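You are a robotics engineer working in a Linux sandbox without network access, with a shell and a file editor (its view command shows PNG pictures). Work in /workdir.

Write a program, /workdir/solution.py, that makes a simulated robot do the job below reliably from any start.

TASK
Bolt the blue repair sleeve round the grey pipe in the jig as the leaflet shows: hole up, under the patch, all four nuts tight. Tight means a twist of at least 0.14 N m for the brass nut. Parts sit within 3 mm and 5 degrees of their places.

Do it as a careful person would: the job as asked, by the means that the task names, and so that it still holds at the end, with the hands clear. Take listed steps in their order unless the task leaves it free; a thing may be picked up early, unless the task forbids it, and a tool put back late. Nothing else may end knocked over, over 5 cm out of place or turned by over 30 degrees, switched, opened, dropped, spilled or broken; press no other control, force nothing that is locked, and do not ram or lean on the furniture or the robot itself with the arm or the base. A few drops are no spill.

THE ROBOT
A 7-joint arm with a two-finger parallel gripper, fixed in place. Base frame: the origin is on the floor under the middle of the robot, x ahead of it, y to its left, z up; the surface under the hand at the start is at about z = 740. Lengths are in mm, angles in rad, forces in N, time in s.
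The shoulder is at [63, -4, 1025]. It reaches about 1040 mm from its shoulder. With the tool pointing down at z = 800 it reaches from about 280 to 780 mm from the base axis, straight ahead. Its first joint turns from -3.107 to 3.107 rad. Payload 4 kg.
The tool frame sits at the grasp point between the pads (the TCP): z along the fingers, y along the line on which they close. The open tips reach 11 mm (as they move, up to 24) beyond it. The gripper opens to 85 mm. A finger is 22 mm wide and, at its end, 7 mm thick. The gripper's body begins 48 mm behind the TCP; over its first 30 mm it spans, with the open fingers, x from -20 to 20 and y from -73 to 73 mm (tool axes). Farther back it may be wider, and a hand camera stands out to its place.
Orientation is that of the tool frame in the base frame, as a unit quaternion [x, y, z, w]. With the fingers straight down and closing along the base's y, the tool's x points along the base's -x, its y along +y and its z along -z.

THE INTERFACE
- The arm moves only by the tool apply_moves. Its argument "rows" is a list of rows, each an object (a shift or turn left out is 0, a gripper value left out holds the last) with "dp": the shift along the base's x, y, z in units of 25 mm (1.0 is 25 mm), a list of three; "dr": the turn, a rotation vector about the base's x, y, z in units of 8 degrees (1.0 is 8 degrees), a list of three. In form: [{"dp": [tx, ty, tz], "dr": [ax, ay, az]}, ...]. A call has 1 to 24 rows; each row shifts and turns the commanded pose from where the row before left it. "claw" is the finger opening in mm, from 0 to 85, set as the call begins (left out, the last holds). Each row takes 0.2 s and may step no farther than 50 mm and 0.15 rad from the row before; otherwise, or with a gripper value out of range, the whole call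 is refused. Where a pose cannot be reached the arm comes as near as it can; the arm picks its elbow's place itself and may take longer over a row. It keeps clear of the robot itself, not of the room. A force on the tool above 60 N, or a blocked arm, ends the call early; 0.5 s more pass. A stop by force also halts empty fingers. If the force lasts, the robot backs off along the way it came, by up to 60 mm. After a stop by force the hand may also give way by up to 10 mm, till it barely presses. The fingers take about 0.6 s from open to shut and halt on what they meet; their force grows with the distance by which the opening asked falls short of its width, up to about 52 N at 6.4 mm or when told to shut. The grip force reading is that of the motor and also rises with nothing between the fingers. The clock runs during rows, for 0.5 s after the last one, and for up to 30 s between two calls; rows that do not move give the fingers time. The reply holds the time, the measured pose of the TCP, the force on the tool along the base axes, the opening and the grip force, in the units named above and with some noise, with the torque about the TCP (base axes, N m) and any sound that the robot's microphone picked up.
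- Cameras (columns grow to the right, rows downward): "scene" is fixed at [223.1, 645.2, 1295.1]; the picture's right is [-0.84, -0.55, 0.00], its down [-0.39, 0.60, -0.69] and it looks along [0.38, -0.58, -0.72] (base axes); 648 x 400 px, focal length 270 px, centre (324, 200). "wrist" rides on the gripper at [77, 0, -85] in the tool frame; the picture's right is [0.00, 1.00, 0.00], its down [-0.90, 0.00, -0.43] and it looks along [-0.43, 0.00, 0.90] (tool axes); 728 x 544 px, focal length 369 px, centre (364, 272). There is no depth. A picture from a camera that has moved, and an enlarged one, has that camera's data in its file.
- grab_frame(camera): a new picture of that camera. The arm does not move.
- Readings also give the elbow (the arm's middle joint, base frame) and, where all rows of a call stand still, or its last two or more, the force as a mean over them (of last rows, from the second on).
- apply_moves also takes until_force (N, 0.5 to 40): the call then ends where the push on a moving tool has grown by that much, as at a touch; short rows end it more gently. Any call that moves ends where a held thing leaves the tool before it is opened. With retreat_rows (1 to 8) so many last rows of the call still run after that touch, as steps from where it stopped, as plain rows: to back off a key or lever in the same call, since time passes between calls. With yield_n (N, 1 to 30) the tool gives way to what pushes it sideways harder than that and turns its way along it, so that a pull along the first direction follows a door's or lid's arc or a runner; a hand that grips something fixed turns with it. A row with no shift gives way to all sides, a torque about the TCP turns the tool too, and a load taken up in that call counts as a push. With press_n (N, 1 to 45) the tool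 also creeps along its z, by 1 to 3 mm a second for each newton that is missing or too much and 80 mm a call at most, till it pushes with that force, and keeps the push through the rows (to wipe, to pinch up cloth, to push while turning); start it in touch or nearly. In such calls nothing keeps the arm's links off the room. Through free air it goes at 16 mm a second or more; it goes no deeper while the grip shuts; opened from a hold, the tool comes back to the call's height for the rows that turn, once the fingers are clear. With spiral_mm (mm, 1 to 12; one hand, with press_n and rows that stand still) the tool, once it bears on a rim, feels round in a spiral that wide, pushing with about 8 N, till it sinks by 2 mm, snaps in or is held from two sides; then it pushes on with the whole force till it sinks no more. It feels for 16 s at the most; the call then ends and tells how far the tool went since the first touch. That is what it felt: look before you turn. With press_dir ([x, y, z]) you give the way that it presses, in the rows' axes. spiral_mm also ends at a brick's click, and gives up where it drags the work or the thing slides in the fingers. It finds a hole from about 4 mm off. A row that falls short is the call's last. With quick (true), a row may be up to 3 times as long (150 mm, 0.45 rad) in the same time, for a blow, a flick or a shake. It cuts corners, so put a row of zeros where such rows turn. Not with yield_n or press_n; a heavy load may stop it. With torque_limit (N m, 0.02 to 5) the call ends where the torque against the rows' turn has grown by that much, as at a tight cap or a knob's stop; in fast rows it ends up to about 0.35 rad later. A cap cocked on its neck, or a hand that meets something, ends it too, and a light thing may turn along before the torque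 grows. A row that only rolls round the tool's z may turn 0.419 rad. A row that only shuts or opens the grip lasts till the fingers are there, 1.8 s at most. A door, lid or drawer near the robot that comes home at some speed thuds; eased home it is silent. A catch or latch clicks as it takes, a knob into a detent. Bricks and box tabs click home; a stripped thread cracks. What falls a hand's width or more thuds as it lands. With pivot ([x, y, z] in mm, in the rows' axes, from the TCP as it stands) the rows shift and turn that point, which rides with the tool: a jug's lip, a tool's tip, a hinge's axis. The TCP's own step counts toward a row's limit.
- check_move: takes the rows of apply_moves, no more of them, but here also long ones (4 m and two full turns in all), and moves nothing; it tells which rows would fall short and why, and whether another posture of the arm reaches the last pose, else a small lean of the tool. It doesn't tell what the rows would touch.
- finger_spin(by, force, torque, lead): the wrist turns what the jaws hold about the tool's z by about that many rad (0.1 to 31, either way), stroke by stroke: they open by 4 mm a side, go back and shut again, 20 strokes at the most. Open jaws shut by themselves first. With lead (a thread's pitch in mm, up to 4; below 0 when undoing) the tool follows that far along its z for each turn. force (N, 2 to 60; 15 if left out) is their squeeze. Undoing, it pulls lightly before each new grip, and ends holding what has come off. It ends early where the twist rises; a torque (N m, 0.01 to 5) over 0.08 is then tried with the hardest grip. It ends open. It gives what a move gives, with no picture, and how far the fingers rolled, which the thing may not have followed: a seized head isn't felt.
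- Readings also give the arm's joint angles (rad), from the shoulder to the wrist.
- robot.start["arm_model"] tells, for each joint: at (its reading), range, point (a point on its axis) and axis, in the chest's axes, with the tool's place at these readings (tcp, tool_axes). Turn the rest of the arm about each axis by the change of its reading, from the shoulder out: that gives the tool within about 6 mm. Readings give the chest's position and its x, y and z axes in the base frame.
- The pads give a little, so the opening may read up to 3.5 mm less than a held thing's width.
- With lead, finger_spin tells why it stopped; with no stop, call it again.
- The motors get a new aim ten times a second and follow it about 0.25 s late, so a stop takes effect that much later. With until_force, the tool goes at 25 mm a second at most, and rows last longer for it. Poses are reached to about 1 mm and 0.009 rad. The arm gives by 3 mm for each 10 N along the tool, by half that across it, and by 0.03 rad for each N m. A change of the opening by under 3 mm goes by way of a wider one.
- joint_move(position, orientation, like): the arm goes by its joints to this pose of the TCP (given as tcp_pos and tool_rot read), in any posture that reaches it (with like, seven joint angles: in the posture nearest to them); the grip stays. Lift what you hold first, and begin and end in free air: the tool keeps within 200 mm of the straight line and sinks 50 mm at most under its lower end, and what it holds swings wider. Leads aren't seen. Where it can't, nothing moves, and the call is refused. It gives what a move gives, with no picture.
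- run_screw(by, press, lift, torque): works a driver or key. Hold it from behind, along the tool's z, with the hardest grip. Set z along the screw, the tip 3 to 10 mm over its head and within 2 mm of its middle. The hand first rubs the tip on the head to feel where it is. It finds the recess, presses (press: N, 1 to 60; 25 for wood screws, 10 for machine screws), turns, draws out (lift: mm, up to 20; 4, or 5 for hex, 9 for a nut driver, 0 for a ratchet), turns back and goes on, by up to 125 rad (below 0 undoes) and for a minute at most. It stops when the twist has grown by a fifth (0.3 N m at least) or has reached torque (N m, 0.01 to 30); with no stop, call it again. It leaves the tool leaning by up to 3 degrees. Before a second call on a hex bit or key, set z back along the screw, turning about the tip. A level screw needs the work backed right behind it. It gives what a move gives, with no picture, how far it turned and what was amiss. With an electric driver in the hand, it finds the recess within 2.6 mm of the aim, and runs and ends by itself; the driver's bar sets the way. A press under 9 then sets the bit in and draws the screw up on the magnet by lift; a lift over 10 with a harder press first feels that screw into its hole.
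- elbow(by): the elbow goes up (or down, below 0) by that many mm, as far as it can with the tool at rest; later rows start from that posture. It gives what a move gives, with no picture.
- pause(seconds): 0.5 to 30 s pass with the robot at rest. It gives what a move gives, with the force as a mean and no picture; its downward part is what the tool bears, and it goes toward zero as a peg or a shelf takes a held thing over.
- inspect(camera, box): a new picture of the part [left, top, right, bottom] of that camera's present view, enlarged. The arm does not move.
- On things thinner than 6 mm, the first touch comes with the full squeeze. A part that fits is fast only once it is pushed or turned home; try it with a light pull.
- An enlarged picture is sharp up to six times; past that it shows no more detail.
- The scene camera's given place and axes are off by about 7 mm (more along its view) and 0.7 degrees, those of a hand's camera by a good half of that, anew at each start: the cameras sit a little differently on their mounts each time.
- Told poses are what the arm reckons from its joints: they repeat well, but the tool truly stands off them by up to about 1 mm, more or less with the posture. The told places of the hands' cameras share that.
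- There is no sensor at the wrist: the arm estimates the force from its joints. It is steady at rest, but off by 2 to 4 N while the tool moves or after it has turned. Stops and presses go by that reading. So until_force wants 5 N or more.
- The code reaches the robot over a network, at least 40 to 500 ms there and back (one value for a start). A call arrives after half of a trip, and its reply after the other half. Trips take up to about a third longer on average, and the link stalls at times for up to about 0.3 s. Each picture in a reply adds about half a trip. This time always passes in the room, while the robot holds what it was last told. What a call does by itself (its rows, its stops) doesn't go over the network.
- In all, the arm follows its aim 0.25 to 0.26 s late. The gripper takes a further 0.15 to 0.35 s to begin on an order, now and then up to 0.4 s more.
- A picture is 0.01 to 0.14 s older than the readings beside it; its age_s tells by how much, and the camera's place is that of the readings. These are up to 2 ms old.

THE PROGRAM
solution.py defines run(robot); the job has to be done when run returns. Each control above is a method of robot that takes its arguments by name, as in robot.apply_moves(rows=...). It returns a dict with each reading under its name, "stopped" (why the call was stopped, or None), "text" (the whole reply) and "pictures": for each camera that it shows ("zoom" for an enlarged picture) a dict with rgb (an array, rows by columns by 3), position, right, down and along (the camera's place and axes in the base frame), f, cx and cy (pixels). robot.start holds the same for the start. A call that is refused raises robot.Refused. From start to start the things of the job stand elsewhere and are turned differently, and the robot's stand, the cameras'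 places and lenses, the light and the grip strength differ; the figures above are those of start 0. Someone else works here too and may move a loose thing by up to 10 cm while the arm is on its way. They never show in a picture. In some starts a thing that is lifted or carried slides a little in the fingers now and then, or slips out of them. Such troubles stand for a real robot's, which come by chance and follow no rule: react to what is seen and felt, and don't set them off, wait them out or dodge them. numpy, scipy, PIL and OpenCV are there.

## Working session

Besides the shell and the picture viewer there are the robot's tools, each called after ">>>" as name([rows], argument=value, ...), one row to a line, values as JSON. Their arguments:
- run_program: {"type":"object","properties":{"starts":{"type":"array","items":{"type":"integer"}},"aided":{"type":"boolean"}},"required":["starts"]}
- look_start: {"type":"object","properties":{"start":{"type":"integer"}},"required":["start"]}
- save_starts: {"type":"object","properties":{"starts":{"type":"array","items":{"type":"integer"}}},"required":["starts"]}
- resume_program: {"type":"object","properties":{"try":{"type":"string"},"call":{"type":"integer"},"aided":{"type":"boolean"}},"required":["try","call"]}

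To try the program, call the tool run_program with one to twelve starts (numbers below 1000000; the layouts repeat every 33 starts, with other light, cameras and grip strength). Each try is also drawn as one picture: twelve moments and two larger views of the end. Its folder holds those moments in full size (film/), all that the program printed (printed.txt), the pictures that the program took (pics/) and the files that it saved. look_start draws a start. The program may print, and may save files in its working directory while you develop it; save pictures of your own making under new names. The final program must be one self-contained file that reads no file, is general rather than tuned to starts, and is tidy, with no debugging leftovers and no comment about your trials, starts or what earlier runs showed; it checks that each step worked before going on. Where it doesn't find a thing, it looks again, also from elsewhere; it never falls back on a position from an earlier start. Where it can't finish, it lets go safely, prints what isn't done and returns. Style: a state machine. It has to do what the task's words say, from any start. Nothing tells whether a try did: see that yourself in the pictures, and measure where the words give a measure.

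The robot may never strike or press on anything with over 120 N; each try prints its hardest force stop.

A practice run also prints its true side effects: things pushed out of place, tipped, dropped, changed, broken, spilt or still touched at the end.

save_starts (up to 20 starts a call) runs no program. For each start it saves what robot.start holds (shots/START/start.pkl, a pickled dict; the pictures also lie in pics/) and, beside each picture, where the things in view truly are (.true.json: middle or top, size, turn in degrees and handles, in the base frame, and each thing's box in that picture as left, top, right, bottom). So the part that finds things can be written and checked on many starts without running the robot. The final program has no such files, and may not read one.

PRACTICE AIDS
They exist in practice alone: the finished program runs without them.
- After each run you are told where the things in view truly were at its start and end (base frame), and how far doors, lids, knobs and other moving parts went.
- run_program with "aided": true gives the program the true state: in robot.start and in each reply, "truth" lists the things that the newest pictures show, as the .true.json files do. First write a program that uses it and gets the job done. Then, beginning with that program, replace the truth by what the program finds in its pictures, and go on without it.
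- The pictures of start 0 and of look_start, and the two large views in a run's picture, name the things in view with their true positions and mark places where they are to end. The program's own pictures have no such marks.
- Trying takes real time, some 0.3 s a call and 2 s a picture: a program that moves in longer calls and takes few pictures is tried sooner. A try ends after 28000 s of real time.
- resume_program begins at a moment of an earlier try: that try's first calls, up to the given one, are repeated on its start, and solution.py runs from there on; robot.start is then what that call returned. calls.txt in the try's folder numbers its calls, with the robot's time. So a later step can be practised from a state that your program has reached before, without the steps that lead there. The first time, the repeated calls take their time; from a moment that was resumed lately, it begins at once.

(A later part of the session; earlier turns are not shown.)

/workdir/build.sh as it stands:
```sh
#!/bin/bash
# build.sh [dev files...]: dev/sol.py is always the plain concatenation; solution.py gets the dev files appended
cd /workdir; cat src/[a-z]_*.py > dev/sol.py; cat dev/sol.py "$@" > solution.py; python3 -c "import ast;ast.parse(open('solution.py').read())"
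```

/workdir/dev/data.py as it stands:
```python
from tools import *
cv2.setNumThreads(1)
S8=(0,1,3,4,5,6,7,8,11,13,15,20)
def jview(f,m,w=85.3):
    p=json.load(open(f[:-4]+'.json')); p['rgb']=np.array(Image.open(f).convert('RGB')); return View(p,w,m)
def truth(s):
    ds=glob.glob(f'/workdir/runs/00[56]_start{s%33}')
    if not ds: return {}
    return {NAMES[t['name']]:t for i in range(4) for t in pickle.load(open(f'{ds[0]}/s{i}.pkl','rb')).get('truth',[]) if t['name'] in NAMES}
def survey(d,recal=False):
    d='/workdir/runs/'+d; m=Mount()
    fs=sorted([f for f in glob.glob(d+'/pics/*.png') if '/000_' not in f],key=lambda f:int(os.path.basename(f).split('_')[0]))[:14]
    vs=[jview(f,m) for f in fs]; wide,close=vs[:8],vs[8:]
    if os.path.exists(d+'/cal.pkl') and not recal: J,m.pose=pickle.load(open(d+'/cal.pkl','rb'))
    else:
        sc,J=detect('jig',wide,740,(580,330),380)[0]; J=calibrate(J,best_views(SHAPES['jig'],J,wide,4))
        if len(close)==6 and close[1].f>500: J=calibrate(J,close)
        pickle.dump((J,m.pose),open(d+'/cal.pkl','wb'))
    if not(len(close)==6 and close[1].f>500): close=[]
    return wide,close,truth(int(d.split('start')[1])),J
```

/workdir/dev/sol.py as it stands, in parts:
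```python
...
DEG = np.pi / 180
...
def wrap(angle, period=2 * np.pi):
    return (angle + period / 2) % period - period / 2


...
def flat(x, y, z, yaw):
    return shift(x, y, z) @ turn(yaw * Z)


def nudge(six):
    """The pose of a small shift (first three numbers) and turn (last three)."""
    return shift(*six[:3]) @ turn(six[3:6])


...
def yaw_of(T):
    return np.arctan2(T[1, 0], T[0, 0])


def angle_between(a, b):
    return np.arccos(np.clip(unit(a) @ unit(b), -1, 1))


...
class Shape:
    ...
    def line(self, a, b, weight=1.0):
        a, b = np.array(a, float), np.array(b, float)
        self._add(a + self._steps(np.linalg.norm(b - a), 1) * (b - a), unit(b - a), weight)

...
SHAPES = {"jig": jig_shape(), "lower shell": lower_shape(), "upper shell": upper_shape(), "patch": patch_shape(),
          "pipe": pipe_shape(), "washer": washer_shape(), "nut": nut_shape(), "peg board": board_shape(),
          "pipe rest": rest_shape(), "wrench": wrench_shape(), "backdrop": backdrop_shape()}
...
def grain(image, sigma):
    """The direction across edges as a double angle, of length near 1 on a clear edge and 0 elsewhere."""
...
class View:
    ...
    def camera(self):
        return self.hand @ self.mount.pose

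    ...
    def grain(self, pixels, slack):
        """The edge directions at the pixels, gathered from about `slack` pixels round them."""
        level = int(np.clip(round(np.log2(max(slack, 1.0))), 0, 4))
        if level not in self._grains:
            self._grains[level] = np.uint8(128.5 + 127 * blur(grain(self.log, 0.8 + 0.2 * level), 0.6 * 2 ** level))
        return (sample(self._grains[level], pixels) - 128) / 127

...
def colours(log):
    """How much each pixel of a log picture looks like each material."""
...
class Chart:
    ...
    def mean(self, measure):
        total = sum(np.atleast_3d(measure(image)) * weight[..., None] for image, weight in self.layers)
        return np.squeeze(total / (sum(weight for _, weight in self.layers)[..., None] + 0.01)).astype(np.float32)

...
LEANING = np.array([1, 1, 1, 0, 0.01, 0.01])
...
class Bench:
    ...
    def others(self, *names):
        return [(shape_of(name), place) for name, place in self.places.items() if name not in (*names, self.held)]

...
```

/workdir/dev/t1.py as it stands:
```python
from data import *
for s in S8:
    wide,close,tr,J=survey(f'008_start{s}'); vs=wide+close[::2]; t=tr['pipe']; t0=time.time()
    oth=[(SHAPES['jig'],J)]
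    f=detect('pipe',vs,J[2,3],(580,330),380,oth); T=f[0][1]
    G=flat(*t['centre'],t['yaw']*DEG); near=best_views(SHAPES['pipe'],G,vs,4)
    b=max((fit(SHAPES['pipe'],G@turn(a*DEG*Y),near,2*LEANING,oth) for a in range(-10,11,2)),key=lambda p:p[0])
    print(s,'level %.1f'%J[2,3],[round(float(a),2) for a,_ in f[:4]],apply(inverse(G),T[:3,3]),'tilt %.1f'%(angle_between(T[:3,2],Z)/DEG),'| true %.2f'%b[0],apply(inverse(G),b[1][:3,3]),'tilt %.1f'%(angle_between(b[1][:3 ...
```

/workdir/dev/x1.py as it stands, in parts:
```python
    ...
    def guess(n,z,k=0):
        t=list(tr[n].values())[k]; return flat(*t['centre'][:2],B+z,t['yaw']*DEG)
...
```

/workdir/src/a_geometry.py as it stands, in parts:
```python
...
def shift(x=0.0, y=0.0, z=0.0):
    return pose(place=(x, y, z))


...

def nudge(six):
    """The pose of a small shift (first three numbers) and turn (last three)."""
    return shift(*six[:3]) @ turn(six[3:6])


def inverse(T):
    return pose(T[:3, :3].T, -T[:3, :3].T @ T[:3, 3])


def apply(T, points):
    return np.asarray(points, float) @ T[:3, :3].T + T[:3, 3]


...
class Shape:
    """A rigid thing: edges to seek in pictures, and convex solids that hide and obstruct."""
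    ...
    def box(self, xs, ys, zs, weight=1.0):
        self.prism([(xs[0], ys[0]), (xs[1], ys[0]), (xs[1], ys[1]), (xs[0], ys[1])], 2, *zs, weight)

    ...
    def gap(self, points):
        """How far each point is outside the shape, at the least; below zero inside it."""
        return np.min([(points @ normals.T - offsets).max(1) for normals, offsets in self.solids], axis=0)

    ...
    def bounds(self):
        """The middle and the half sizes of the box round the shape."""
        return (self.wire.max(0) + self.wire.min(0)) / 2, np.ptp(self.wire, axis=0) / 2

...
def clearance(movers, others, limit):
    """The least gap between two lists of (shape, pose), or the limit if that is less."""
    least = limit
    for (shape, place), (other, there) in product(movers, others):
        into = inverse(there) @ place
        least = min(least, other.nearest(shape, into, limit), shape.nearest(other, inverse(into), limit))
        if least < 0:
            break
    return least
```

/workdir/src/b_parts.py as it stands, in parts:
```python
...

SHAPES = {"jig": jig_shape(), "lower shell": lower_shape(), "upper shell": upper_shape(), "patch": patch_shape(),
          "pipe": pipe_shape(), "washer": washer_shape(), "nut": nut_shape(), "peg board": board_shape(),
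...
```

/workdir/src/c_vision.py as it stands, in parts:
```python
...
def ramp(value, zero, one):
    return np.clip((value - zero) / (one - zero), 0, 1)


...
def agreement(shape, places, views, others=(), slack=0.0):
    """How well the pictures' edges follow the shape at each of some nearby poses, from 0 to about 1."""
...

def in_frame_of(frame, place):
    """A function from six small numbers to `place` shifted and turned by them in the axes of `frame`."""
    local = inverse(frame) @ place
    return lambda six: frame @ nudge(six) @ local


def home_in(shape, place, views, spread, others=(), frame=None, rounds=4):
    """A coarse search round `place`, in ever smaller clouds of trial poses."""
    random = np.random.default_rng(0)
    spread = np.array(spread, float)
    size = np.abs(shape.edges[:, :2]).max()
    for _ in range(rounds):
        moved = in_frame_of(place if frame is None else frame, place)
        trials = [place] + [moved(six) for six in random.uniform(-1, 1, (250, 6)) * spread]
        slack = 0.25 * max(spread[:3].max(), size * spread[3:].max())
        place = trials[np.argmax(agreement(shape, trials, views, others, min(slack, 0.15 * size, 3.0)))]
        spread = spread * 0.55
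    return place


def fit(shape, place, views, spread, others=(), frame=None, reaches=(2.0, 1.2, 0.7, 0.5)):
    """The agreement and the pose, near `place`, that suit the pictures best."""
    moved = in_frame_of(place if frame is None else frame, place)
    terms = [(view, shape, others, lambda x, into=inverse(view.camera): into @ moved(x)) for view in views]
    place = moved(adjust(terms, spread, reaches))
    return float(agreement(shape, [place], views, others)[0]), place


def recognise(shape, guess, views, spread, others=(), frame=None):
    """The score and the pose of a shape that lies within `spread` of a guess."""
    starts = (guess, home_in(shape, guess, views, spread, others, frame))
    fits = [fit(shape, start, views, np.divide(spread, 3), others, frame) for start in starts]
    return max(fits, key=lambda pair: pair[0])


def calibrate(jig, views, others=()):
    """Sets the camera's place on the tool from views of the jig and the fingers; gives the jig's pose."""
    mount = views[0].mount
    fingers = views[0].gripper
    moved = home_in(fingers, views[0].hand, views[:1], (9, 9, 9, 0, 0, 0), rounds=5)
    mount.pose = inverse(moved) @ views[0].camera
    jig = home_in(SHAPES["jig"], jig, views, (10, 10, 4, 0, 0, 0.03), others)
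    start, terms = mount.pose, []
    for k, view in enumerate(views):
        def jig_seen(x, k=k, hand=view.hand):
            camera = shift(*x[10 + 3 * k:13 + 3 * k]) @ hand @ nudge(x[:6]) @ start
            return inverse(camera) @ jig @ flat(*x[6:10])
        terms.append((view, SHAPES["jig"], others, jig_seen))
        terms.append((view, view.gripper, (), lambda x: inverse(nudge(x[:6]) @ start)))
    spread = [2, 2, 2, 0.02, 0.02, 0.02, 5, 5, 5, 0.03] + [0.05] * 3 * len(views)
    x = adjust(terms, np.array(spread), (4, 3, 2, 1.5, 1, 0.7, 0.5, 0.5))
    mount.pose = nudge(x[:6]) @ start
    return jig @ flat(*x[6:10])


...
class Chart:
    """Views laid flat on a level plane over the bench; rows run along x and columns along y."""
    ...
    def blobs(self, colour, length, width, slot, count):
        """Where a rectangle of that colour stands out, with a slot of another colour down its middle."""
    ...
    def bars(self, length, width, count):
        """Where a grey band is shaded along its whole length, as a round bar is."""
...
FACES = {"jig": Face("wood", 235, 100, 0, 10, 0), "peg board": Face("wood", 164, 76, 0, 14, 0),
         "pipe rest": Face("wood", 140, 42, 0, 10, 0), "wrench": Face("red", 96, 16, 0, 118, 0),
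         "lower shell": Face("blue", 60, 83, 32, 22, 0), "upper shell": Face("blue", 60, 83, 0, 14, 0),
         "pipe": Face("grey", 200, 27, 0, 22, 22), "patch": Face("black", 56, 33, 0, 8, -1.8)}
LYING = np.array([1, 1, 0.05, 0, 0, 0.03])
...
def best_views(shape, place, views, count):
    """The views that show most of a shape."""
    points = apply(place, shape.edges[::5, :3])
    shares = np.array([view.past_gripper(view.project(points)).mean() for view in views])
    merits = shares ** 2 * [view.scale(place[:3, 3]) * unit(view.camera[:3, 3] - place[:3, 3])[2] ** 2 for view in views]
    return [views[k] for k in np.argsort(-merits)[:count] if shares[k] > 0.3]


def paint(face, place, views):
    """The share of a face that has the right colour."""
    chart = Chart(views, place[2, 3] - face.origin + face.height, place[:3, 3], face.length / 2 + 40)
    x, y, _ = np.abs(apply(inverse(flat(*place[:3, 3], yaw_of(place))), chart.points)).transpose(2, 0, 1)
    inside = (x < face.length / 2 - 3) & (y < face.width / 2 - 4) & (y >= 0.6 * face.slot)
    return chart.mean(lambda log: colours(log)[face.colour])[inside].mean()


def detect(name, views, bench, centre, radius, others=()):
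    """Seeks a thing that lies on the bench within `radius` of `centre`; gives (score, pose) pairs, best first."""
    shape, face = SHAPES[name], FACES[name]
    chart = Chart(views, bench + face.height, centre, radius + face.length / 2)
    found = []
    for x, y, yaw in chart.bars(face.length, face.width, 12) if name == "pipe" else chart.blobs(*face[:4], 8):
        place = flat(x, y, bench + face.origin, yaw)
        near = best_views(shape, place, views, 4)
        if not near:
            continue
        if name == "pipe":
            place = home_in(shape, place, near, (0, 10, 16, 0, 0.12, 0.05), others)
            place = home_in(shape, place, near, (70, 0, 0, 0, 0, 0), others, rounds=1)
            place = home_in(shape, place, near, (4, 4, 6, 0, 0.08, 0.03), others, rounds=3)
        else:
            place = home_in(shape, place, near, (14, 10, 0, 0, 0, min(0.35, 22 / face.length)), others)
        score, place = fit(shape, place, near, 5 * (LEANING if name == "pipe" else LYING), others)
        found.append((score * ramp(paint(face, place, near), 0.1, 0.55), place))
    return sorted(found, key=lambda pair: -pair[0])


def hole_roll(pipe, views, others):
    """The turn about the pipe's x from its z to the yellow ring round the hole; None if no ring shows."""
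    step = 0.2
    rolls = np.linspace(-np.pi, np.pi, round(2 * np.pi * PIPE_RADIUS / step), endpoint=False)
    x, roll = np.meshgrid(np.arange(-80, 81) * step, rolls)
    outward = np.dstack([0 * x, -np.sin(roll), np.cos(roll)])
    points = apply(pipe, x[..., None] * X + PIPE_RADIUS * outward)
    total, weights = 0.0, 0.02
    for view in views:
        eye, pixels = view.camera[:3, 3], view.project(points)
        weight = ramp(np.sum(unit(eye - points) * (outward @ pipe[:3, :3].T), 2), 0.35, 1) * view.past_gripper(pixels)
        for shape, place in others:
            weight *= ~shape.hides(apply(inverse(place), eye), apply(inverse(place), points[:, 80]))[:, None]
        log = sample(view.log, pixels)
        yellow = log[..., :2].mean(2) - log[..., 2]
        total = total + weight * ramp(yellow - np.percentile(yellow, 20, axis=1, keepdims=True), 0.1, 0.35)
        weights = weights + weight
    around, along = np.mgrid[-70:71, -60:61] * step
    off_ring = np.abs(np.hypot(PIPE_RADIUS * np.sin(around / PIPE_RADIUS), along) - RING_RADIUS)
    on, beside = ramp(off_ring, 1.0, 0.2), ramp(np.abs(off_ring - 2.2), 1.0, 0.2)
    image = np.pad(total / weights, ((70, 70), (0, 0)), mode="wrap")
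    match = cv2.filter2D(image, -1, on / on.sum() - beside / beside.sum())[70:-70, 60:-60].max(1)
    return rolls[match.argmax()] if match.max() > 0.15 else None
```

View /workdir/pics/m.png

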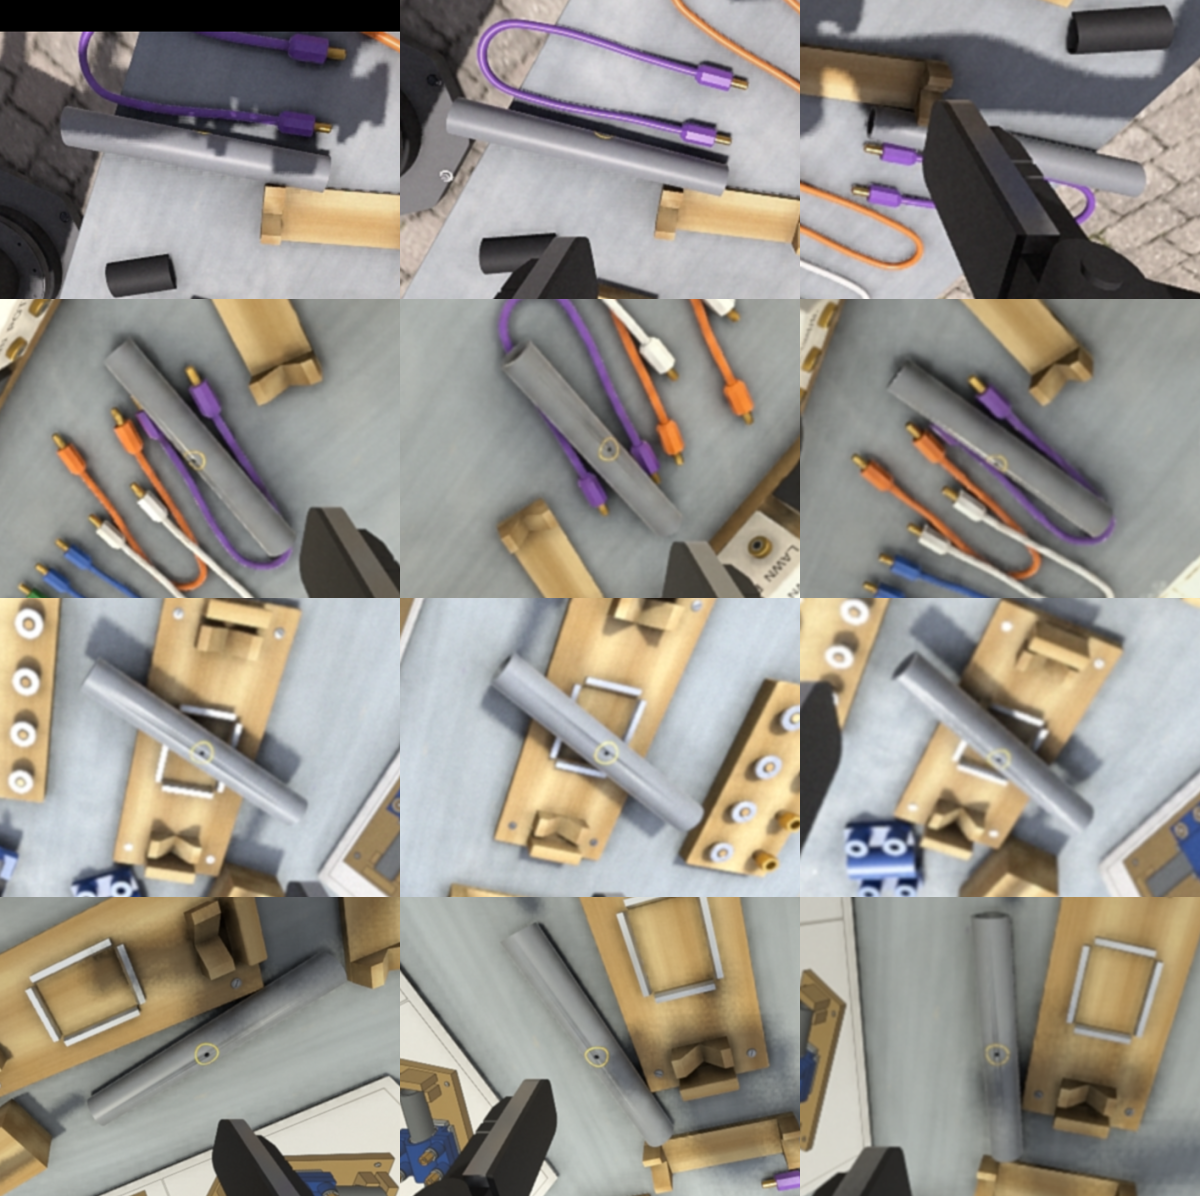

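```bash
cd /workdir; python3 - <<'EOF'
import re
p='src/c_vision.py'; s=open(p).read()
old=s[s.index('def recognise('):s.index('def calibrate(')]
new='''def recognise(shape, guess, views, spread, others=(), frame=None, hops=0):
    """The score and the pose of a shape that lies within `spread` of a guess; hops lead out of false fits."""
    def settle(start):
        return fit(shape, start, views, np.divide(spread, 3), others, frame)

    best = max(settle(guess), settle(home_in(shape, guess, views, spread, others, frame)), key=score_of)
    for six in np.random.default_rng(0).uniform(-1, 1, (hops, 6)) * spread:
        best = max(best, settle(best[1] @ nudge(six)), key=score_of)
    return best


'''
s=s.replace(old,new)
s=s.replace('''def fit(shape, place,''','''def score_of(found):
    return found[0]


def fit(shape, place,''')
old=s[s.index('def detect('):s.index('def hole_roll(')]
new='''def detect(name, views, bench, centre, radius, others=()):
    """Seeks a thing that lies on the bench within `radius` of `centre`; gives (score, pose) pairs, best first."""
    shape, face = SHAPES[name], FACES[name]
    chart = Chart(views, bench + face.height, centre, radius + face.length / 2)
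    found = []
    for x, y, yaw in chart.bars(face.length, face.width, 12) if name == "pipe" else chart.blobs(*face[:4], 8):
        place = flat(x, y, bench + face.origin, yaw)
        near = best_views(shape, place, views, 4)
        if not near:
            continue
        if name == "pipe":
            place = home_in(shape, place, near, (0, 10, 16, 0, 0.12, 0.05), others)
            place = home_in(shape, place, near, (70, 0, 0, 0, 0, 0), others, rounds=1)
            score, place = recognise(shape, place, near, (4, 4, 6, 0, 0.08, 0.03), others)
            if score > 0.25:
                score, place = recognise(shape, place, near, (8, 8, 9, 0, 0.1, 0.03), others, hops=25)
        else:
            place = home_in(shape, place, near, (14, 10, 0, 0, 0, min(0.35, 22 / face.length)), others)
            score, place = fit(shape, place, near, 5 * LYING, others)
        found.append((score * ramp(paint(face, place, near), 0.1, 0.55), place))
    return sorted(found, key=score_of, reverse=True)


'''
s=s.replace(old,new)
open(p,'w').write(s)
EOF
./build.sh dev/hooks.py dev/hooks2.py; cd dev; export OMP_NUM_THREADS=1 OPENBLAS_NUM_THREADS=1; python3 t1.py
```

```text
0 level 740.5 [0.45, 0.35, 0.32, 0.31] [-0.02 -0.76  0.09] tilt 0.5 | true 0.46 [-0.06 -0.64  0.31] tilt 0.3 paint 0.99 [416.0, 507.0, 753.0] 8.5s
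1 level 739.8 [0.44, 0.42, 0.4, 0.39] [-1.49  0.01 -0.77] tilt 0.2 | true 0.42 [-1.55 -0.16 -0.23] tilt 0.1 paint 0.99 [455.0, 220.0, 753.0] 8.9s
3 level 739.6 [0.48, 0.48, 0.48, 0.45] [-1.23 -0.16 -0.07] tilt 0.5 | true 0.48 [-1.24 -0.16 -0.02] tilt 0.4 paint 0.99 [577.0, 280.0, 753.0] 9.1s
4 level 740.2 [0.5, 0.33, 0.31, 0.3] [-1.73  0.01 -0.38] tilt 1.8 | true 0.48 [-1.76  0.01 -0.48] tilt 1.7 paint 0.98 [590.0, 627.0, 756.0] 10.1s
5 level 739.8 [0.43, 0.35, 0.34, 0.3] [-2.49  0.39 -1.11] tilt 0.2 | true 0.42 [-1.78  0.36 -0.71] tilt 0.1 paint 0.99 [495.0, 455.0, 753.0] 10.4s
6 level 740.3 [0.39, 0.38, 0.33, 0.28] [-0.46  4.61  1.65] tilt 0.1 | true 0.42 [-0.44  0.83  0.19] tilt 0.0 paint 0.98 [730.0, 343.0, 753.0] 13.1s
7 level 739.9 [0.44, 0.33, 0.28, 0.23] [ 0.34 -1.   -0.84] tilt 0.0 | true 0.43 [ 0.32 -0.99 -0.98] tilt 0.2 paint 0.97 [523.0, 588.0, 768.0] 10.2s
8 level 739.8 [0.39, 0.33, 0.31, 0.22] [448.94  -9.02  -4.93] tilt 3.8 | true 0.49 [-0.71 -0.24  0.22] tilt 0.2 paint 0.99 [552.0, 240.0, 770.0] 7.6s
11 level 739.6 [0.48, 0.48, 0.32, 0.31] [ 0.22  0.08 -0.02] tilt 3.1 | true 0.48 [ 0.22  0.07 -0.01] tilt 3.0 paint 0.99 [504.0, 405.0, 758.0] 10.5s
13 level 740.3 [0.49, 0.49, 0.29, 0.28] [-2.22  0.03  0.33] tilt 0.2 | true 0.49 [-2.26  0.01  0.28] tilt 0.1 paint 0.99 [592.0, 337.0, 763.0] 11.1s
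15 level 740.0 [0.53, 0.45, 0.4, 0.36] [ 1.59 -0.64  0.04] tilt 0.4 | true 0.50 [ 1.36 -0.41 -0.35] tilt 0.1 paint 0.98 [751.0, 312.0, 753.0] 11.3s
20 level 739.9 [0.45, 0.34, 0.31, 0.28] [-1.07 -0.15 -0.23] tilt 0.6 | true 0.45 [-1.02 -0.16 -0.2 ] tilt 0.5 paint 0.99 [710.0, 229.0, 770.0] 10.4s
```

```bash
cd /workdir/dev; cat > t2.py <<'EOF'
from data import *
ims=[]
for s in (8,6):
    wide,close,tr,J=survey(f'008_start{s}'); vs=wide+close[::2]; t=tr['pipe']
    ch=Chart(vs,J[2,3]+22,(580,330),480)
    im=np.ascontiguousarray(np.clip(np.exp(ch.mean(lambda l:l))-20,0,255).astype(np.uint8))
    grey=ch.mean(lambda log: colours(log)["grey"] - colours(log)["black"])
    print(t['centre'],t['yaw'])
    for k,(x,y,a) in enumerate(ch.bars(200,27,12)):
        p=[(int((y+d*np.sin(a)-330+480)/2),int((x+d*np.cos(a)-580+480)/2)) for d in (-100,100)]
        cv2.line(im,*p,(255,0,0),1); cv2.putText(im,str(k),p[0],0,.4,(255,255,0),1)
    for sc,T in detect('pipe',vs,J[2,3],(580,330),380,[(SHAPES['jig'],J)]): print('%.2f'%sc,T[:3,3],'%.0f'%(yaw_of(T)/DEG))
    ims.append(np.vstack([im,np.dstack([np.uint8(255*np.clip(grey,0,1))]*3)]))
cv2.imwrite('/workdir/pics/m.png',np.hstack(ims)[...,::-1])
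EOF
export OMP_NUM_THREADS=1 OPENBLAS_NUM_THREADS=1; python3 t2.py
```

```text
[552.0, 240.0, 770.0] -24.0
0.39 [958.46  49.16 765.07] 86
0.33 [548.46 241.81 753.46] 156
0.31 [992.62 139.94 768.72] 86
0.22 [703.59 223.7  733.92] 80
0.22 [807.18 692.89 742.46] 89
0.20 [726.76 358.5  781.91] 80
0.20 [742.3  441.77 746.24] 80
0.20 [703.53 224.47 746.48] 80
0.19 [622.84 569.6  745.7 ] 91
0.19 [747.44 454.76 729.01] 78
0.18 [623.03 707.34 740.54] 90
0.13 [747.54 499.64 764.32] 95
[730.0, 343.0, 753.0] -78.0
0.39 [734.41 344.41 754.65] 102
0.38 [734.15 344.31 753.62] 101
0.33 [849.14 372.61 749.86] 94
0.28 [839.19 370.36 767.91] 90
0.28 [541.36 702.06 743.64] 2
0.23 [722.11 298.27 736.6 ] 87
0.22 [861.59 150.83 772.8 ] 87
0.19 [832.05 270.15 736.57] 97
0.17 [723.53 643.18 775.21] 88
0.16 [591.25 315.05 743.1 ] 88
0.14 [726.2  723.02 742.71] 90
0.13 [866.26 151.82 770.06] 96
```

View /workdir/pics/m.png

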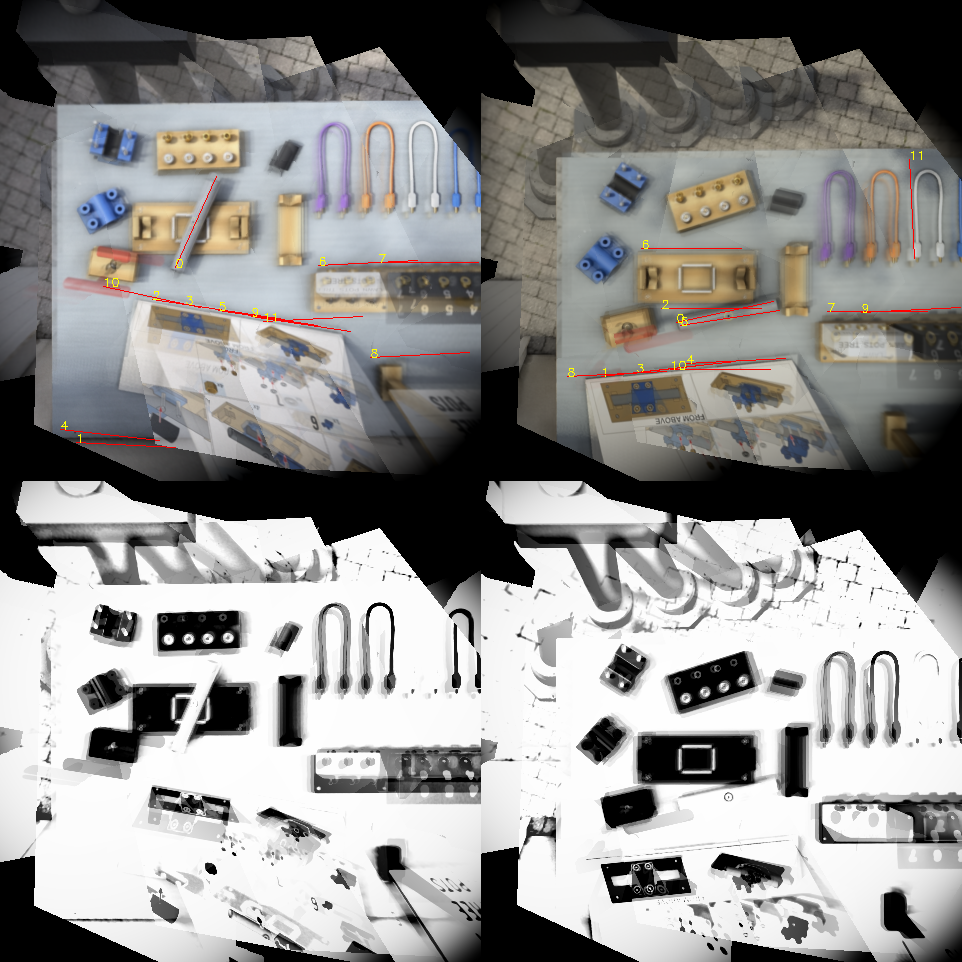

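```bash
cd /workdir; python3 - <<'EOF'
p='src/c_vision.py'; s=open(p).read()
old=s[s.index('    def settle(start):'):s.index('def calibrate(')]
new='''    def settle(start):
        score, place = fit(shape, start, views, np.divide(spread, 3), others, frame)
        return score + 0.03 * min(clearance([(shape, place)], others, 0) + 2.5, 0), place

    best = max(settle(guess), settle(home_in(shape, guess, views, spread, others, frame)), key=score_of)
    for six in np.random.default_rng(0).uniform(-1, 1, (hops, 6)) ** 3 * spread:
        best = max(best, settle(best[1] @ nudge(six)), key=score_of)
    return best


'''
s=s.replace(old,new)
s=s.replace("(8, 8, 9, 0, 0.1, 0.03), others, hops=25","(10, 10, 18, 0, 0.12, 0.04), others, hops=30")
s=s.replace('''    found = []
    for x, y, yaw in chart.bars''','''    others, found = [*others, (BENCH, shift(z=bench))], []
    for x, y, yaw in chart.bars''')
open(p,'w').write(s)
p='src/a_geometry.py'; s=open(p).read()
s=s.replace('''        if least < 0:
            break
''','''        if least < 0 < limit:
            break
''')
open(p,'w').write(s)
p='src/b_parts.py'; s=open(p).read()
s=s.replace('''SHAPES = {"jig"''','''def bench_shape():
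    shape = Shape()
    shape.box((0, 1200), (-300, 1000), (-100, -0.5), 0)
    return shape


BENCH = bench_shape()
SHAPES = {"jig"''')
open(p,'w').write(s)
EOF
./build.sh dev/hooks.py dev/hooks2.py; cd dev; export OMP_NUM_THREADS=1 OPENBLAS_NUM_THREADS=1; python3 t1.py
```

```text
0 level 740.5 [0.32, 0.31, 0.3, 0.25] [-379.34 -370.74   19.95] tilt 0.2 | true 0.46 [-0.06 -0.64  0.31] tilt 0.3 paint 0.99 [416.0, 507.0, 753.0] 8.2s
1 level 739.8 [0.44, 0.42, 0.39, 0.36] [-1.49  0.01 -0.78] tilt 0.2 | true 0.42 [-1.55 -0.16 -0.23] tilt 0.1 paint 0.99 [455.0, 220.0, 753.0] 8.0s
3 level 739.6 [0.48, 0.48, 0.43, 0.25] [-1.22 -0.15 -0.08] tilt 0.5 | true 0.48 [-1.24 -0.16 -0.02] tilt 0.4 paint 0.99 [577.0, 280.0, 753.0] 8.7s
4 level 740.2 [0.41, 0.31, 0.24, 0.23] [-1.94 -1.1   2.87] tilt 3.7 | true 0.48 [-1.76  0.01 -0.48] tilt 1.7 paint 0.98 [590.0, 627.0, 756.0] 8.6s
5 level 739.8 [0.43, 0.42, 0.35, 0.23] [-2.45  0.47 -1.18] tilt 0.2 | true 0.42 [-1.78  0.36 -0.71] tilt 0.1 paint 0.99 [495.0, 455.0, 753.0] 9.4s
6 level 740.3 [0.42, 0.37, 0.31, 0.25] [-0.45  0.75  0.29] tilt 0.1 | true 0.42 [-0.44  0.83  0.19] tilt 0.0 paint 0.98 [730.0, 343.0, 753.0] 9.5s
7 level 739.9 [0.44, 0.34, 0.23, 0.22] [ 0.34 -0.99 -0.85] tilt 0.1 | true 0.43 [ 0.32 -0.99 -0.98] tilt 0.2 paint 0.97 [523.0, 588.0, 768.0] 7.8s
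8 level 739.8 [0.39, 0.31, 0.2, 0.13] [448.48  -9.41  -9.77] tilt 4.3 | true 0.49 [-0.71 -0.24  0.22] tilt 0.2 paint 0.99 [552.0, 240.0, 770.0] 5.6s
11 level 739.6 [0.48, 0.48, 0.28, 0.21] [ 0.22  0.07 -0.01] tilt 3.1 | true 0.48 [ 0.22  0.07 -0.01] tilt 3.0 paint 0.99 [504.0, 405.0, 758.0] 9.3s
13 level 740.3 [0.49, 0.49, 0.28, 0.27] [-2.22  0.03  0.35] tilt 0.2 | true 0.49 [-2.26  0.01  0.28] tilt 0.1 paint 0.99 [592.0, 337.0, 763.0] 10.6s
15 level 740.0 [0.53, 0.5, 0.36, 0.31] [ 1.63 -0.64  0.04] tilt 0.4 | true 0.50 [ 1.36 -0.41 -0.35] tilt 0.1 paint 0.98 [751.0, 312.0, 753.0] 9.6s
20 level 739.9 [0.45, 0.3, 0.28, 0.27] [-1.06 -0.16 -0.21] tilt 0.6 | true 0.45 [-1.02 -0.16 -0.2 ] tilt 0.5 paint 0.99 [710.0, 229.0, 770.0] 10.4s
```

```bash
cd /workdir; python3 - <<'EOF'
p='src/c_vision.py'; s=open(p).read()
old=s[s.index('def in_frame_of('):s.index('def score_of(')]
new='''def in_frame_of(frame, place):
    """A function from six small numbers to `place` shifted and turned by them in the axes of `frame`, or its own."""
    frame = place if frame is None else frame
    local = inverse(frame) @ place
    return lambda six: frame @ nudge(six) @ local


def cloud(place, spread, count, frame=None):
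    """The pose, and many others strewn evenly within `spread` of it."""
    sixes = (np.arange(count)[:, None] * np.sqrt([2, 3, 5, 7, 11, 13]) + 0.5) % 1 * 2 - 1
    return in_frame_of(frame, place)(sixes * spread)


def home_in(shape, place, views, spread, others=(), frame=None, rounds=4):
    """A coarse search round `place`, in ever smaller clouds of trial poses."""
    spread = np.array(spread, float)
    size = np.abs(shape.edges[:, :2]).max()
    for _ in range(rounds):
        trials = cloud(place, spread, 250, frame)
        slack = 0.25 * max(spread[:3].max(), size * spread[3:].max())
        place = trials[np.argmax(agreement(shape, trials, views, others, min(slack, 0.15 * size, 3.0)))]
        spread = spread * 0.55
    return place


'''
s=s.replace(old,new)
s=s.replace('''    moved = in_frame_of(place if frame is None else frame, place)
    terms''','''    moved = in_frame_of(frame, place)
    terms''')
old=s[s.index('def recognise('):s.index('def calibrate(')]
new='''def recognise(shape, guess, views, spread, others=(), frame=None, effort=0):
    """The score and the pose of a shape that lies within `spread` of a guess, and in none of the others."""
    def settle(start):
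        score, place = fit(shape, start, views, np.divide(spread, 3), others, frame)
        return score + 0.03 * min(clearance([(shape, place)], others, 0) + 2.5, 0), place

    starts = [guess, home_in(shape, guess, views, spread, others, frame)]
    if effort:
        trials = cloud(guess, spread, 400 * effort, frame)
        scores = [agreement(shape, [guess, *some], views, others, 1.0)[1:] for some in np.split(trials, effort)]
        starts += list(trials[np.argsort(np.concatenate(scores))[-effort:]])
    return max(map(settle, starts), key=score_of)


'''
s=s.replace(old,new)
old=s[s.index('            place = home_in(shape, place, near, (0, 10, 16'):s.index('        else:\n            place = home_in(shape, place, near, (14')]
new='''            rough = home_in(shape, place, near, (0, 10, 16, 0, 0.12, 0.05), others)
            rough = home_in(shape, rough, near, (70, 0, 0, 0, 0, 0), others, rounds=1)
            place = place @ shift(apply(inverse(place), rough[:3, 3])[0])
            score, place = recognise(shape, place, near, (4, 10, 14, 0, 0.1, 0.05), others, effort=8)
            if score > 0.2:
                score, place = recognise(shape, place, near, (5, 5, 5, 0, 0.05, 0.02), others, effort=6)
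'''
s=s.replace(old,new)
open(p,'w').write(s)
p='src/a_geometry.py'; s=open(p).read()
old=s[s.index('def nudge('):s.index('def inverse(')]
new='''def nudge(six):
    """The pose of a shift (first three numbers) and a turn (last three); for rows of six, one pose each."""
    six = np.asarray(six, float)
    T = np.tile(np.eye(4), (*six.shape[:-1], 1, 1))
    T[..., :3, :3], T[..., :3, 3] = Rotation.from_rotvec(six[..., 3:6]).as_matrix(), six[..., :3]
    return T


'''
s=s.replace(old,new)
open(p,'w').write(s)
EOF
./build.sh dev/hooks.py dev/hooks2.py; cd dev; export OMP_NUM_THREADS=1 OPENBLAS_NUM_THREADS=1; python3 t1.py
```

```text
0 level 740.5 [0.49, 0.46, 0.33, 0.33] [-0.22 -0.71  0.33] tilt 0.0 | true 0.46 [-0.06 -0.64  0.31] tilt 0.3 paint 0.99 [416.0, 507.0, 753.0] 12.6s
1 level 739.8 [0.44, 0.42, 0.42, 0.41] [-1.49  0.   -0.76] tilt 0.2 | true 0.42 [-1.55 -0.16 -0.23] tilt 0.1 paint 0.99 [455.0, 220.0, 753.0] 13.0s
3 level 739.6 [0.48, 0.48, 0.37, 0.31] [-1.23 -0.16 -0.11] tilt 0.4 | true 0.48 [-1.24 -0.16 -0.02] tilt 0.4 paint 0.99 [577.0, 280.0, 753.0] 14.5s
4 level 740.2 [0.51, 0.32, 0.31, 0.3] [-1.72 -0.01 -0.34] tilt 1.7 | true 0.48 [-1.76  0.01 -0.48] tilt 1.7 paint 0.98 [590.0, 627.0, 756.0] 13.4s
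5 level 739.8 [0.43, 0.42, 0.36, 0.23] [-1.99  0.35 -0.75] tilt 0.2 | true 0.42 [-1.78  0.36 -0.71] tilt 0.1 paint 0.99 [495.0, 455.0, 753.0] 14.0s
6 level 740.3 [0.39, 0.38, 0.31, 0.29] [-0.45  4.57  1.71] tilt 0.0 | true 0.42 [-0.44  0.83  0.19] tilt 0.0 paint 0.98 [730.0, 343.0, 753.0] 14.2s
7 level 739.9 [0.44, 0.44, 0.43, 0.37] [ 0.36 -1.   -0.57] tilt 0.0 | true 0.43 [ 0.32 -0.99 -0.98] tilt 0.2 paint 0.97 [523.0, 588.0, 768.0] 13.8s
8 level 739.8 [0.39, 0.3, 0.21, 0.19] [448.83  -9.24 -10.23] tilt 4.1 | true 0.49 [-0.71 -0.24  0.22] tilt 0.2 paint 0.99 [552.0, 240.0, 770.0] 10.1s
11 level 739.6 [0.48, 0.48, 0.31, 0.26] [ 0.23  0.08 -0.02] tilt 3.1 | true 0.48 [ 0.22  0.07 -0.01] tilt 3.0 paint 0.99 [504.0, 405.0, 758.0] 13.8s
13 level 740.3 [0.49, 0.49, 0.27, 0.27] [-2.17  0.04  0.39] tilt 0.3 | true 0.49 [-2.26  0.01  0.28] tilt 0.1 paint 0.99 [592.0, 337.0, 763.0] 13.8s
15 level 740.0 [0.53, 0.51, 0.42, 0.36] [ 1.47 -0.62  0.04] tilt 0.1 | true 0.50 [ 1.36 -0.41 -0.35] tilt 0.1 paint 0.98 [751.0, 312.0, 753.0] 13.8s
20 level 739.9 [0.45, 0.3, 0.29, 0.29] [-1.06 -0.15 -0.2 ] tilt 0.5 | true 0.45 [-1.02 -0.16 -0.2 ] tilt 0.5 paint 0.99 [710.0, 229.0, 770.0] 11.6s
```

```bash
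cd /workdir/dev; cat > t2.py <<'EOF'
from data import *
for s in (8,6):
    wide,close,tr,J=survey(f'008_start{s}'); vs=wide+close[::2]; t=tr['pipe']; G=flat(*t['centre'],t['yaw']*DEG)
    ch=Chart(vs,J[2,3]+22,(580,330),480); shape=SHAPES['pipe']; others=[(SHAPES['jig'],J),(BENCH,shift(z=J[2,3]))]
    x,y,a=ch.bars(200,27,12)[0]; place=flat(x,y,J[2,3]+22,a); near=best_views(shape,place,vs,4)
    print([ (v.camera[:3,3]-G[:3,3]).round() for v in near]); print([ (v.camera[:3,3]-G[:3,3]).round() for v in best_views(shape,G,vs,4)])
    def sh(tag,T,sc=0): print(tag,'%.2f'%sc,apply(inverse(G),T[:3,3]),'yaw %.1f tilt %.1f'%(wrap(yaw_of(T)-yaw_of(G),np.pi)/DEG,angle_between(T[:3,2],Z)/DEG))
    sh('cand',place)
    rough = home_in(shape, place, near, (0, 10, 16, 0, 0.12, 0.05), others); sh('r1',rough)
    rough = home_in(shape, rough, near, (70, 0, 0, 0, 0, 0), others, rounds=1); sh('r2',rough)
    place = place @ shift(apply(inverse(place), rough[:3, 3])[0])
    sc,place = recognise(shape, place, near, (4, 10, 14, 0, 0.1, 0.05), others, effort=8); sh('e8',place,sc)
    sc,T=fit(shape,G,near,2*LEANING,others); sh('true',T,sc); print(clearance([(shape,T)],others,0))
EOF
export OMP_NUM_THREADS=1 OPENBLAS_NUM_THREADS=1; python3 t2.py
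```

```text
[array([-80., 111., 340.]), array([143., -82., 339.]), array([-105.,  292.,  339.]), array([ 124., -251.,  339.])]
[array([-80., 111., 340.]), array([143., -82., 339.]), array([-105.,  292.,  339.]), array([ 124., -251.,  339.])]
cand 0.00 [-8.12 -1.43 -8.2 ] yaw 0.0 tilt 0.0
r1 0.00 [ -9.1    0.97 -24.33] yaw -0.2 tilt 11.2
r2 0.00 [-10.08   0.97 -24.13] yaw -0.2 tilt 11.2
e8 0.00 [-5.71  4.98 -9.42] yaw 3.2 tilt 2.8
true 0.49 [-0.76 -0.29  0.22] yaw 0.2 tilt 0.2
-0.09147575121632912
[array([-128.,  -36.,  224.]), array([ -89., -120.,  223.]), array([ -32., -180.,  346.]), array([-20., -36., 224.])]
[array([-128.,  -36.,  224.]), array([ -89., -120.,  223.]), array([ -32., -180.,  346.]), array([-260.,    3.,  347.])]
cand 0.00 [ 3.64 -6.91  9.27] yaw 0.0 tilt 0.0
r1 0.00 [3.25 4.46 1.62] yaw 0.6 tilt 2.4
r2 0.00 [1.55 4.44 1.7 ] yaw 0.6 tilt 2.4
e8 0.37 [-0.35  3.61  0.72] yaw -1.7 tilt 0.3
true 0.42 [-0.46  0.83  0.12] yaw -0.1 tilt 0.0
-0.11031429274562399
```

```bash
cd /workdir; python3 - <<'EOF'
p='src/c_vision.py'; s=open(p).read()
old=s[s.index('def cloud('):s.index('def score_of(')]
new='''def intrusion(shape, places, others):
    """How much is taken off the score of each pose for reaching into other things."""
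    points = shape.wire[::1 + len(shape.wire) // 150] @ places[:, :3, :3].transpose(0, 2, 1) + places[:, None, :3, 3]
    depths = np.zeros(points.shape[:2])
    for other, there in others:
        local = apply(inverse(there), points)
        near = (np.abs(local - other.bounds[0]) < other.bounds[1]).all(2)
        depths[near] = np.maximum(depths[near], -other.gap(local[near]))
    return 0.03 * np.maximum(depths.max(1) - 2, 0)


def home_in(shape, place, views, spread, others=(), frame=None, rounds=5):
    """A coarse search within `spread` of a pose: round by round, new trial poses are bred from the best."""
    random, moved = np.random.default_rng(0), in_frame_of(frame, place)
    size = np.abs(shape.edges[:, :2]).max()
    slack = min(0.25 * max(*spread[:3], size * max(spread[3:])), 0.12 * size, 2.0)
    trials = np.vstack([np.zeros(6), random.uniform(-1, 1, (80 * rounds, 6))])
    for k in range(rounds):
        places = moved(trials * spread)
        scores = agreement(shape, [place, *places], views, others, slack * 0.3 ** (k / rounds))[1:]
        best = trials[np.argsort(intrusion(shape, places, others) - scores)[:4 * rounds]]
        a, b, c = best[random.integers(len(best), size=(3, 150))]
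        trials = np.vstack([best, np.clip(a + 0.5 * (b - c) + random.normal(0, 0.1 * 0.8 ** k, a.shape), -1.2, 1.2)])
    return moved(best[0] * spread)


'''
s=s.replace(old,new)
old=s[s.index('def recognise('):s.index('def calibrate(')]
new='''def recognise(shape, guess, views, spread, others=(), frame=None, rounds=5):
    """The score and the pose of a shape that lies within `spread` of a guess."""
    starts = (guess, home_in(shape, guess, views, spread, others, frame, rounds))
    fits = [fit(shape, start, views, np.divide(spread, 3), others, frame) for start in starts]
    return max(((score - intrusion(shape, place[None], others)[0], place) for score, place in fits), key=score_of)


'''
s=s.replace(old,new)
old=s[s.index('            rough = home_in(shape, place, near, (0, 10, 16'):s.index('        found.append((score * ramp')]
new='''            place = home_in(shape, place, near, (0, 12, 16, 0, 0.15, 0.06), others, rounds=10)
            place = home_in(shape, place, near, (70, 0, 0, 0, 0, 0), others, rounds=2)
            score, place = recognise(shape, place, near, (4, 8, 8, 0, 0.08, 0.04), others, rounds=10)
        else:
            place = home_in(shape, place, near, (14, 10, 0, 0, 0, min(0.35, 22 / face.length)), others)
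            score, place = fit(shape, place, near, 5 * LYING, others)
'''
s=s.replace(old,new)
open(p,'w').write(s)
p='src/a_geometry.py'; s=open(p).read()
s=s.replace("if least < 0 < limit:","if least < 0:")
open(p,'w').write(s)
EOF
./build.sh dev/hooks.py dev/hooks2.py; cd dev; export OMP_NUM_THREADS=1 OPENBLAS_NUM_THREADS=1; python3 t1.py
```

```text
0 level 740.5 [0.48, 0.45, 0.32, 0.31] [-0.1  -0.8   0.15] tilt 0.4 | true 0.46 [-0.06 -0.64  0.31] tilt 0.3 paint 0.99 [416.0, 507.0, 753.0] 8.4s
1 level 739.8 [0.42, 0.4, 0.39, 0.37] [-1.54 -0.16 -0.25] tilt 0.2 | true 0.42 [-1.55 -0.16 -0.23] tilt 0.1 paint 0.99 [455.0, 220.0, 753.0] 8.7s
3 level 739.6 [0.48, 0.48, 0.38, 0.3] [-1.22 -0.16 -0.07] tilt 0.5 | true 0.48 [-1.24 -0.16 -0.02] tilt 0.4 paint 0.99 [577.0, 280.0, 753.0] 9.7s
4 level 740.2 [0.51, 0.32, 0.31, 0.29] [-1.73  0.01 -0.37] tilt 1.7 | true 0.48 [-1.76  0.01 -0.48] tilt 1.7 paint 0.98 [590.0, 627.0, 756.0] 9.5s
5 level 739.8 [0.42, 0.42, 0.28, 0.27] [-2.46  0.4  -1.12] tilt 0.2 | true 0.42 [-1.78  0.36 -0.71] tilt 0.1 paint 0.99 [495.0, 455.0, 753.0] 10.3s
6 level 740.3 [0.39, 0.38, 0.3, 0.28] [-0.45  4.61  1.63] tilt 0.1 | true 0.42 [-0.44  0.83  0.19] tilt 0.0 paint 0.98 [730.0, 343.0, 753.0] 10.3s
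7 level 739.9 [0.44, 0.32, 0.31, 0.27] [ 0.34 -1.   -0.84] tilt 0.1 | true 0.43 [ 0.32 -0.99 -0.98] tilt 0.2 paint 0.97 [523.0, 588.0, 768.0] 10.5s
8 level 739.8 [0.49, 0.38, 0.29, 0.24] [-0.77 -0.29  0.24] tilt 0.2 | true 0.49 [-0.71 -0.24  0.22] tilt 0.2 paint 0.99 [552.0, 240.0, 770.0] 10.0s
11 level 739.6 [0.48, 0.48, 0.3, 0.23] [0.22 0.08 0.01] tilt 3.1 | true 0.48 [ 0.22  0.07 -0.01] tilt 3.0 paint 0.99 [504.0, 405.0, 758.0] 11.1s
13 level 740.3 [0.52, 0.49, 0.49, 0.29] [-2.42  0.11  0.2 ] tilt 0.1 | true 0.49 [-2.26  0.01  0.28] tilt 0.1 paint 0.99 [592.0, 337.0, 763.0] 10.8s
15 level 740.0 [0.53, 0.5, 0.42, 0.36] [ 1.63 -0.65  0.04] tilt 0.4 | true 0.50 [ 1.36 -0.41 -0.35] tilt 0.1 paint 0.98 [751.0, 312.0, 753.0] 10.9s
20 level 739.9 [0.45, 0.33, 0.31, 0.28] [-1.07 -0.16 -0.21] tilt 0.6 | true 0.45 [-1.02 -0.16 -0.2 ] tilt 0.5 paint 0.99 [710.0, 229.0, 770.0] 9.6s
```

```bash
cd /workdir/dev; cat > t2.py <<'EOF'
from data import *
ims=[]
for s in (0,3,4,15,13,20):
    wide,close,tr,J=survey(f'008_start{s}'); vs=wide+close[::2]
    ch=Chart(vs,J[2,3],(J[0,3]-70,J[1,3]+60),380)
    im=np.ascontiguousarray(np.clip(np.exp(ch.mean(lambda l:l))-20,0,255).astype(np.uint8))
    cl=ch.mean(lambda log: np.maximum(np.linalg.norm(grain(log,1.0),axis=2),1-colours(log)['grey']))
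    ims.append(np.vstack([im[60:-60],np.dstack([np.uint8(255*np.clip(cl*2,0,1))]*3)[60:-60]]))
cv2.imwrite('/workdir/pics/m.png',np.vstack([np.hstack(ims[:3]),np.hstack(ims[3:])])[...,::-1])
EOF
export OMP_NUM_THREADS=1 OPENBLAS_NUM_THREADS=1; python3 t2.py
```

```text
(no output)
```

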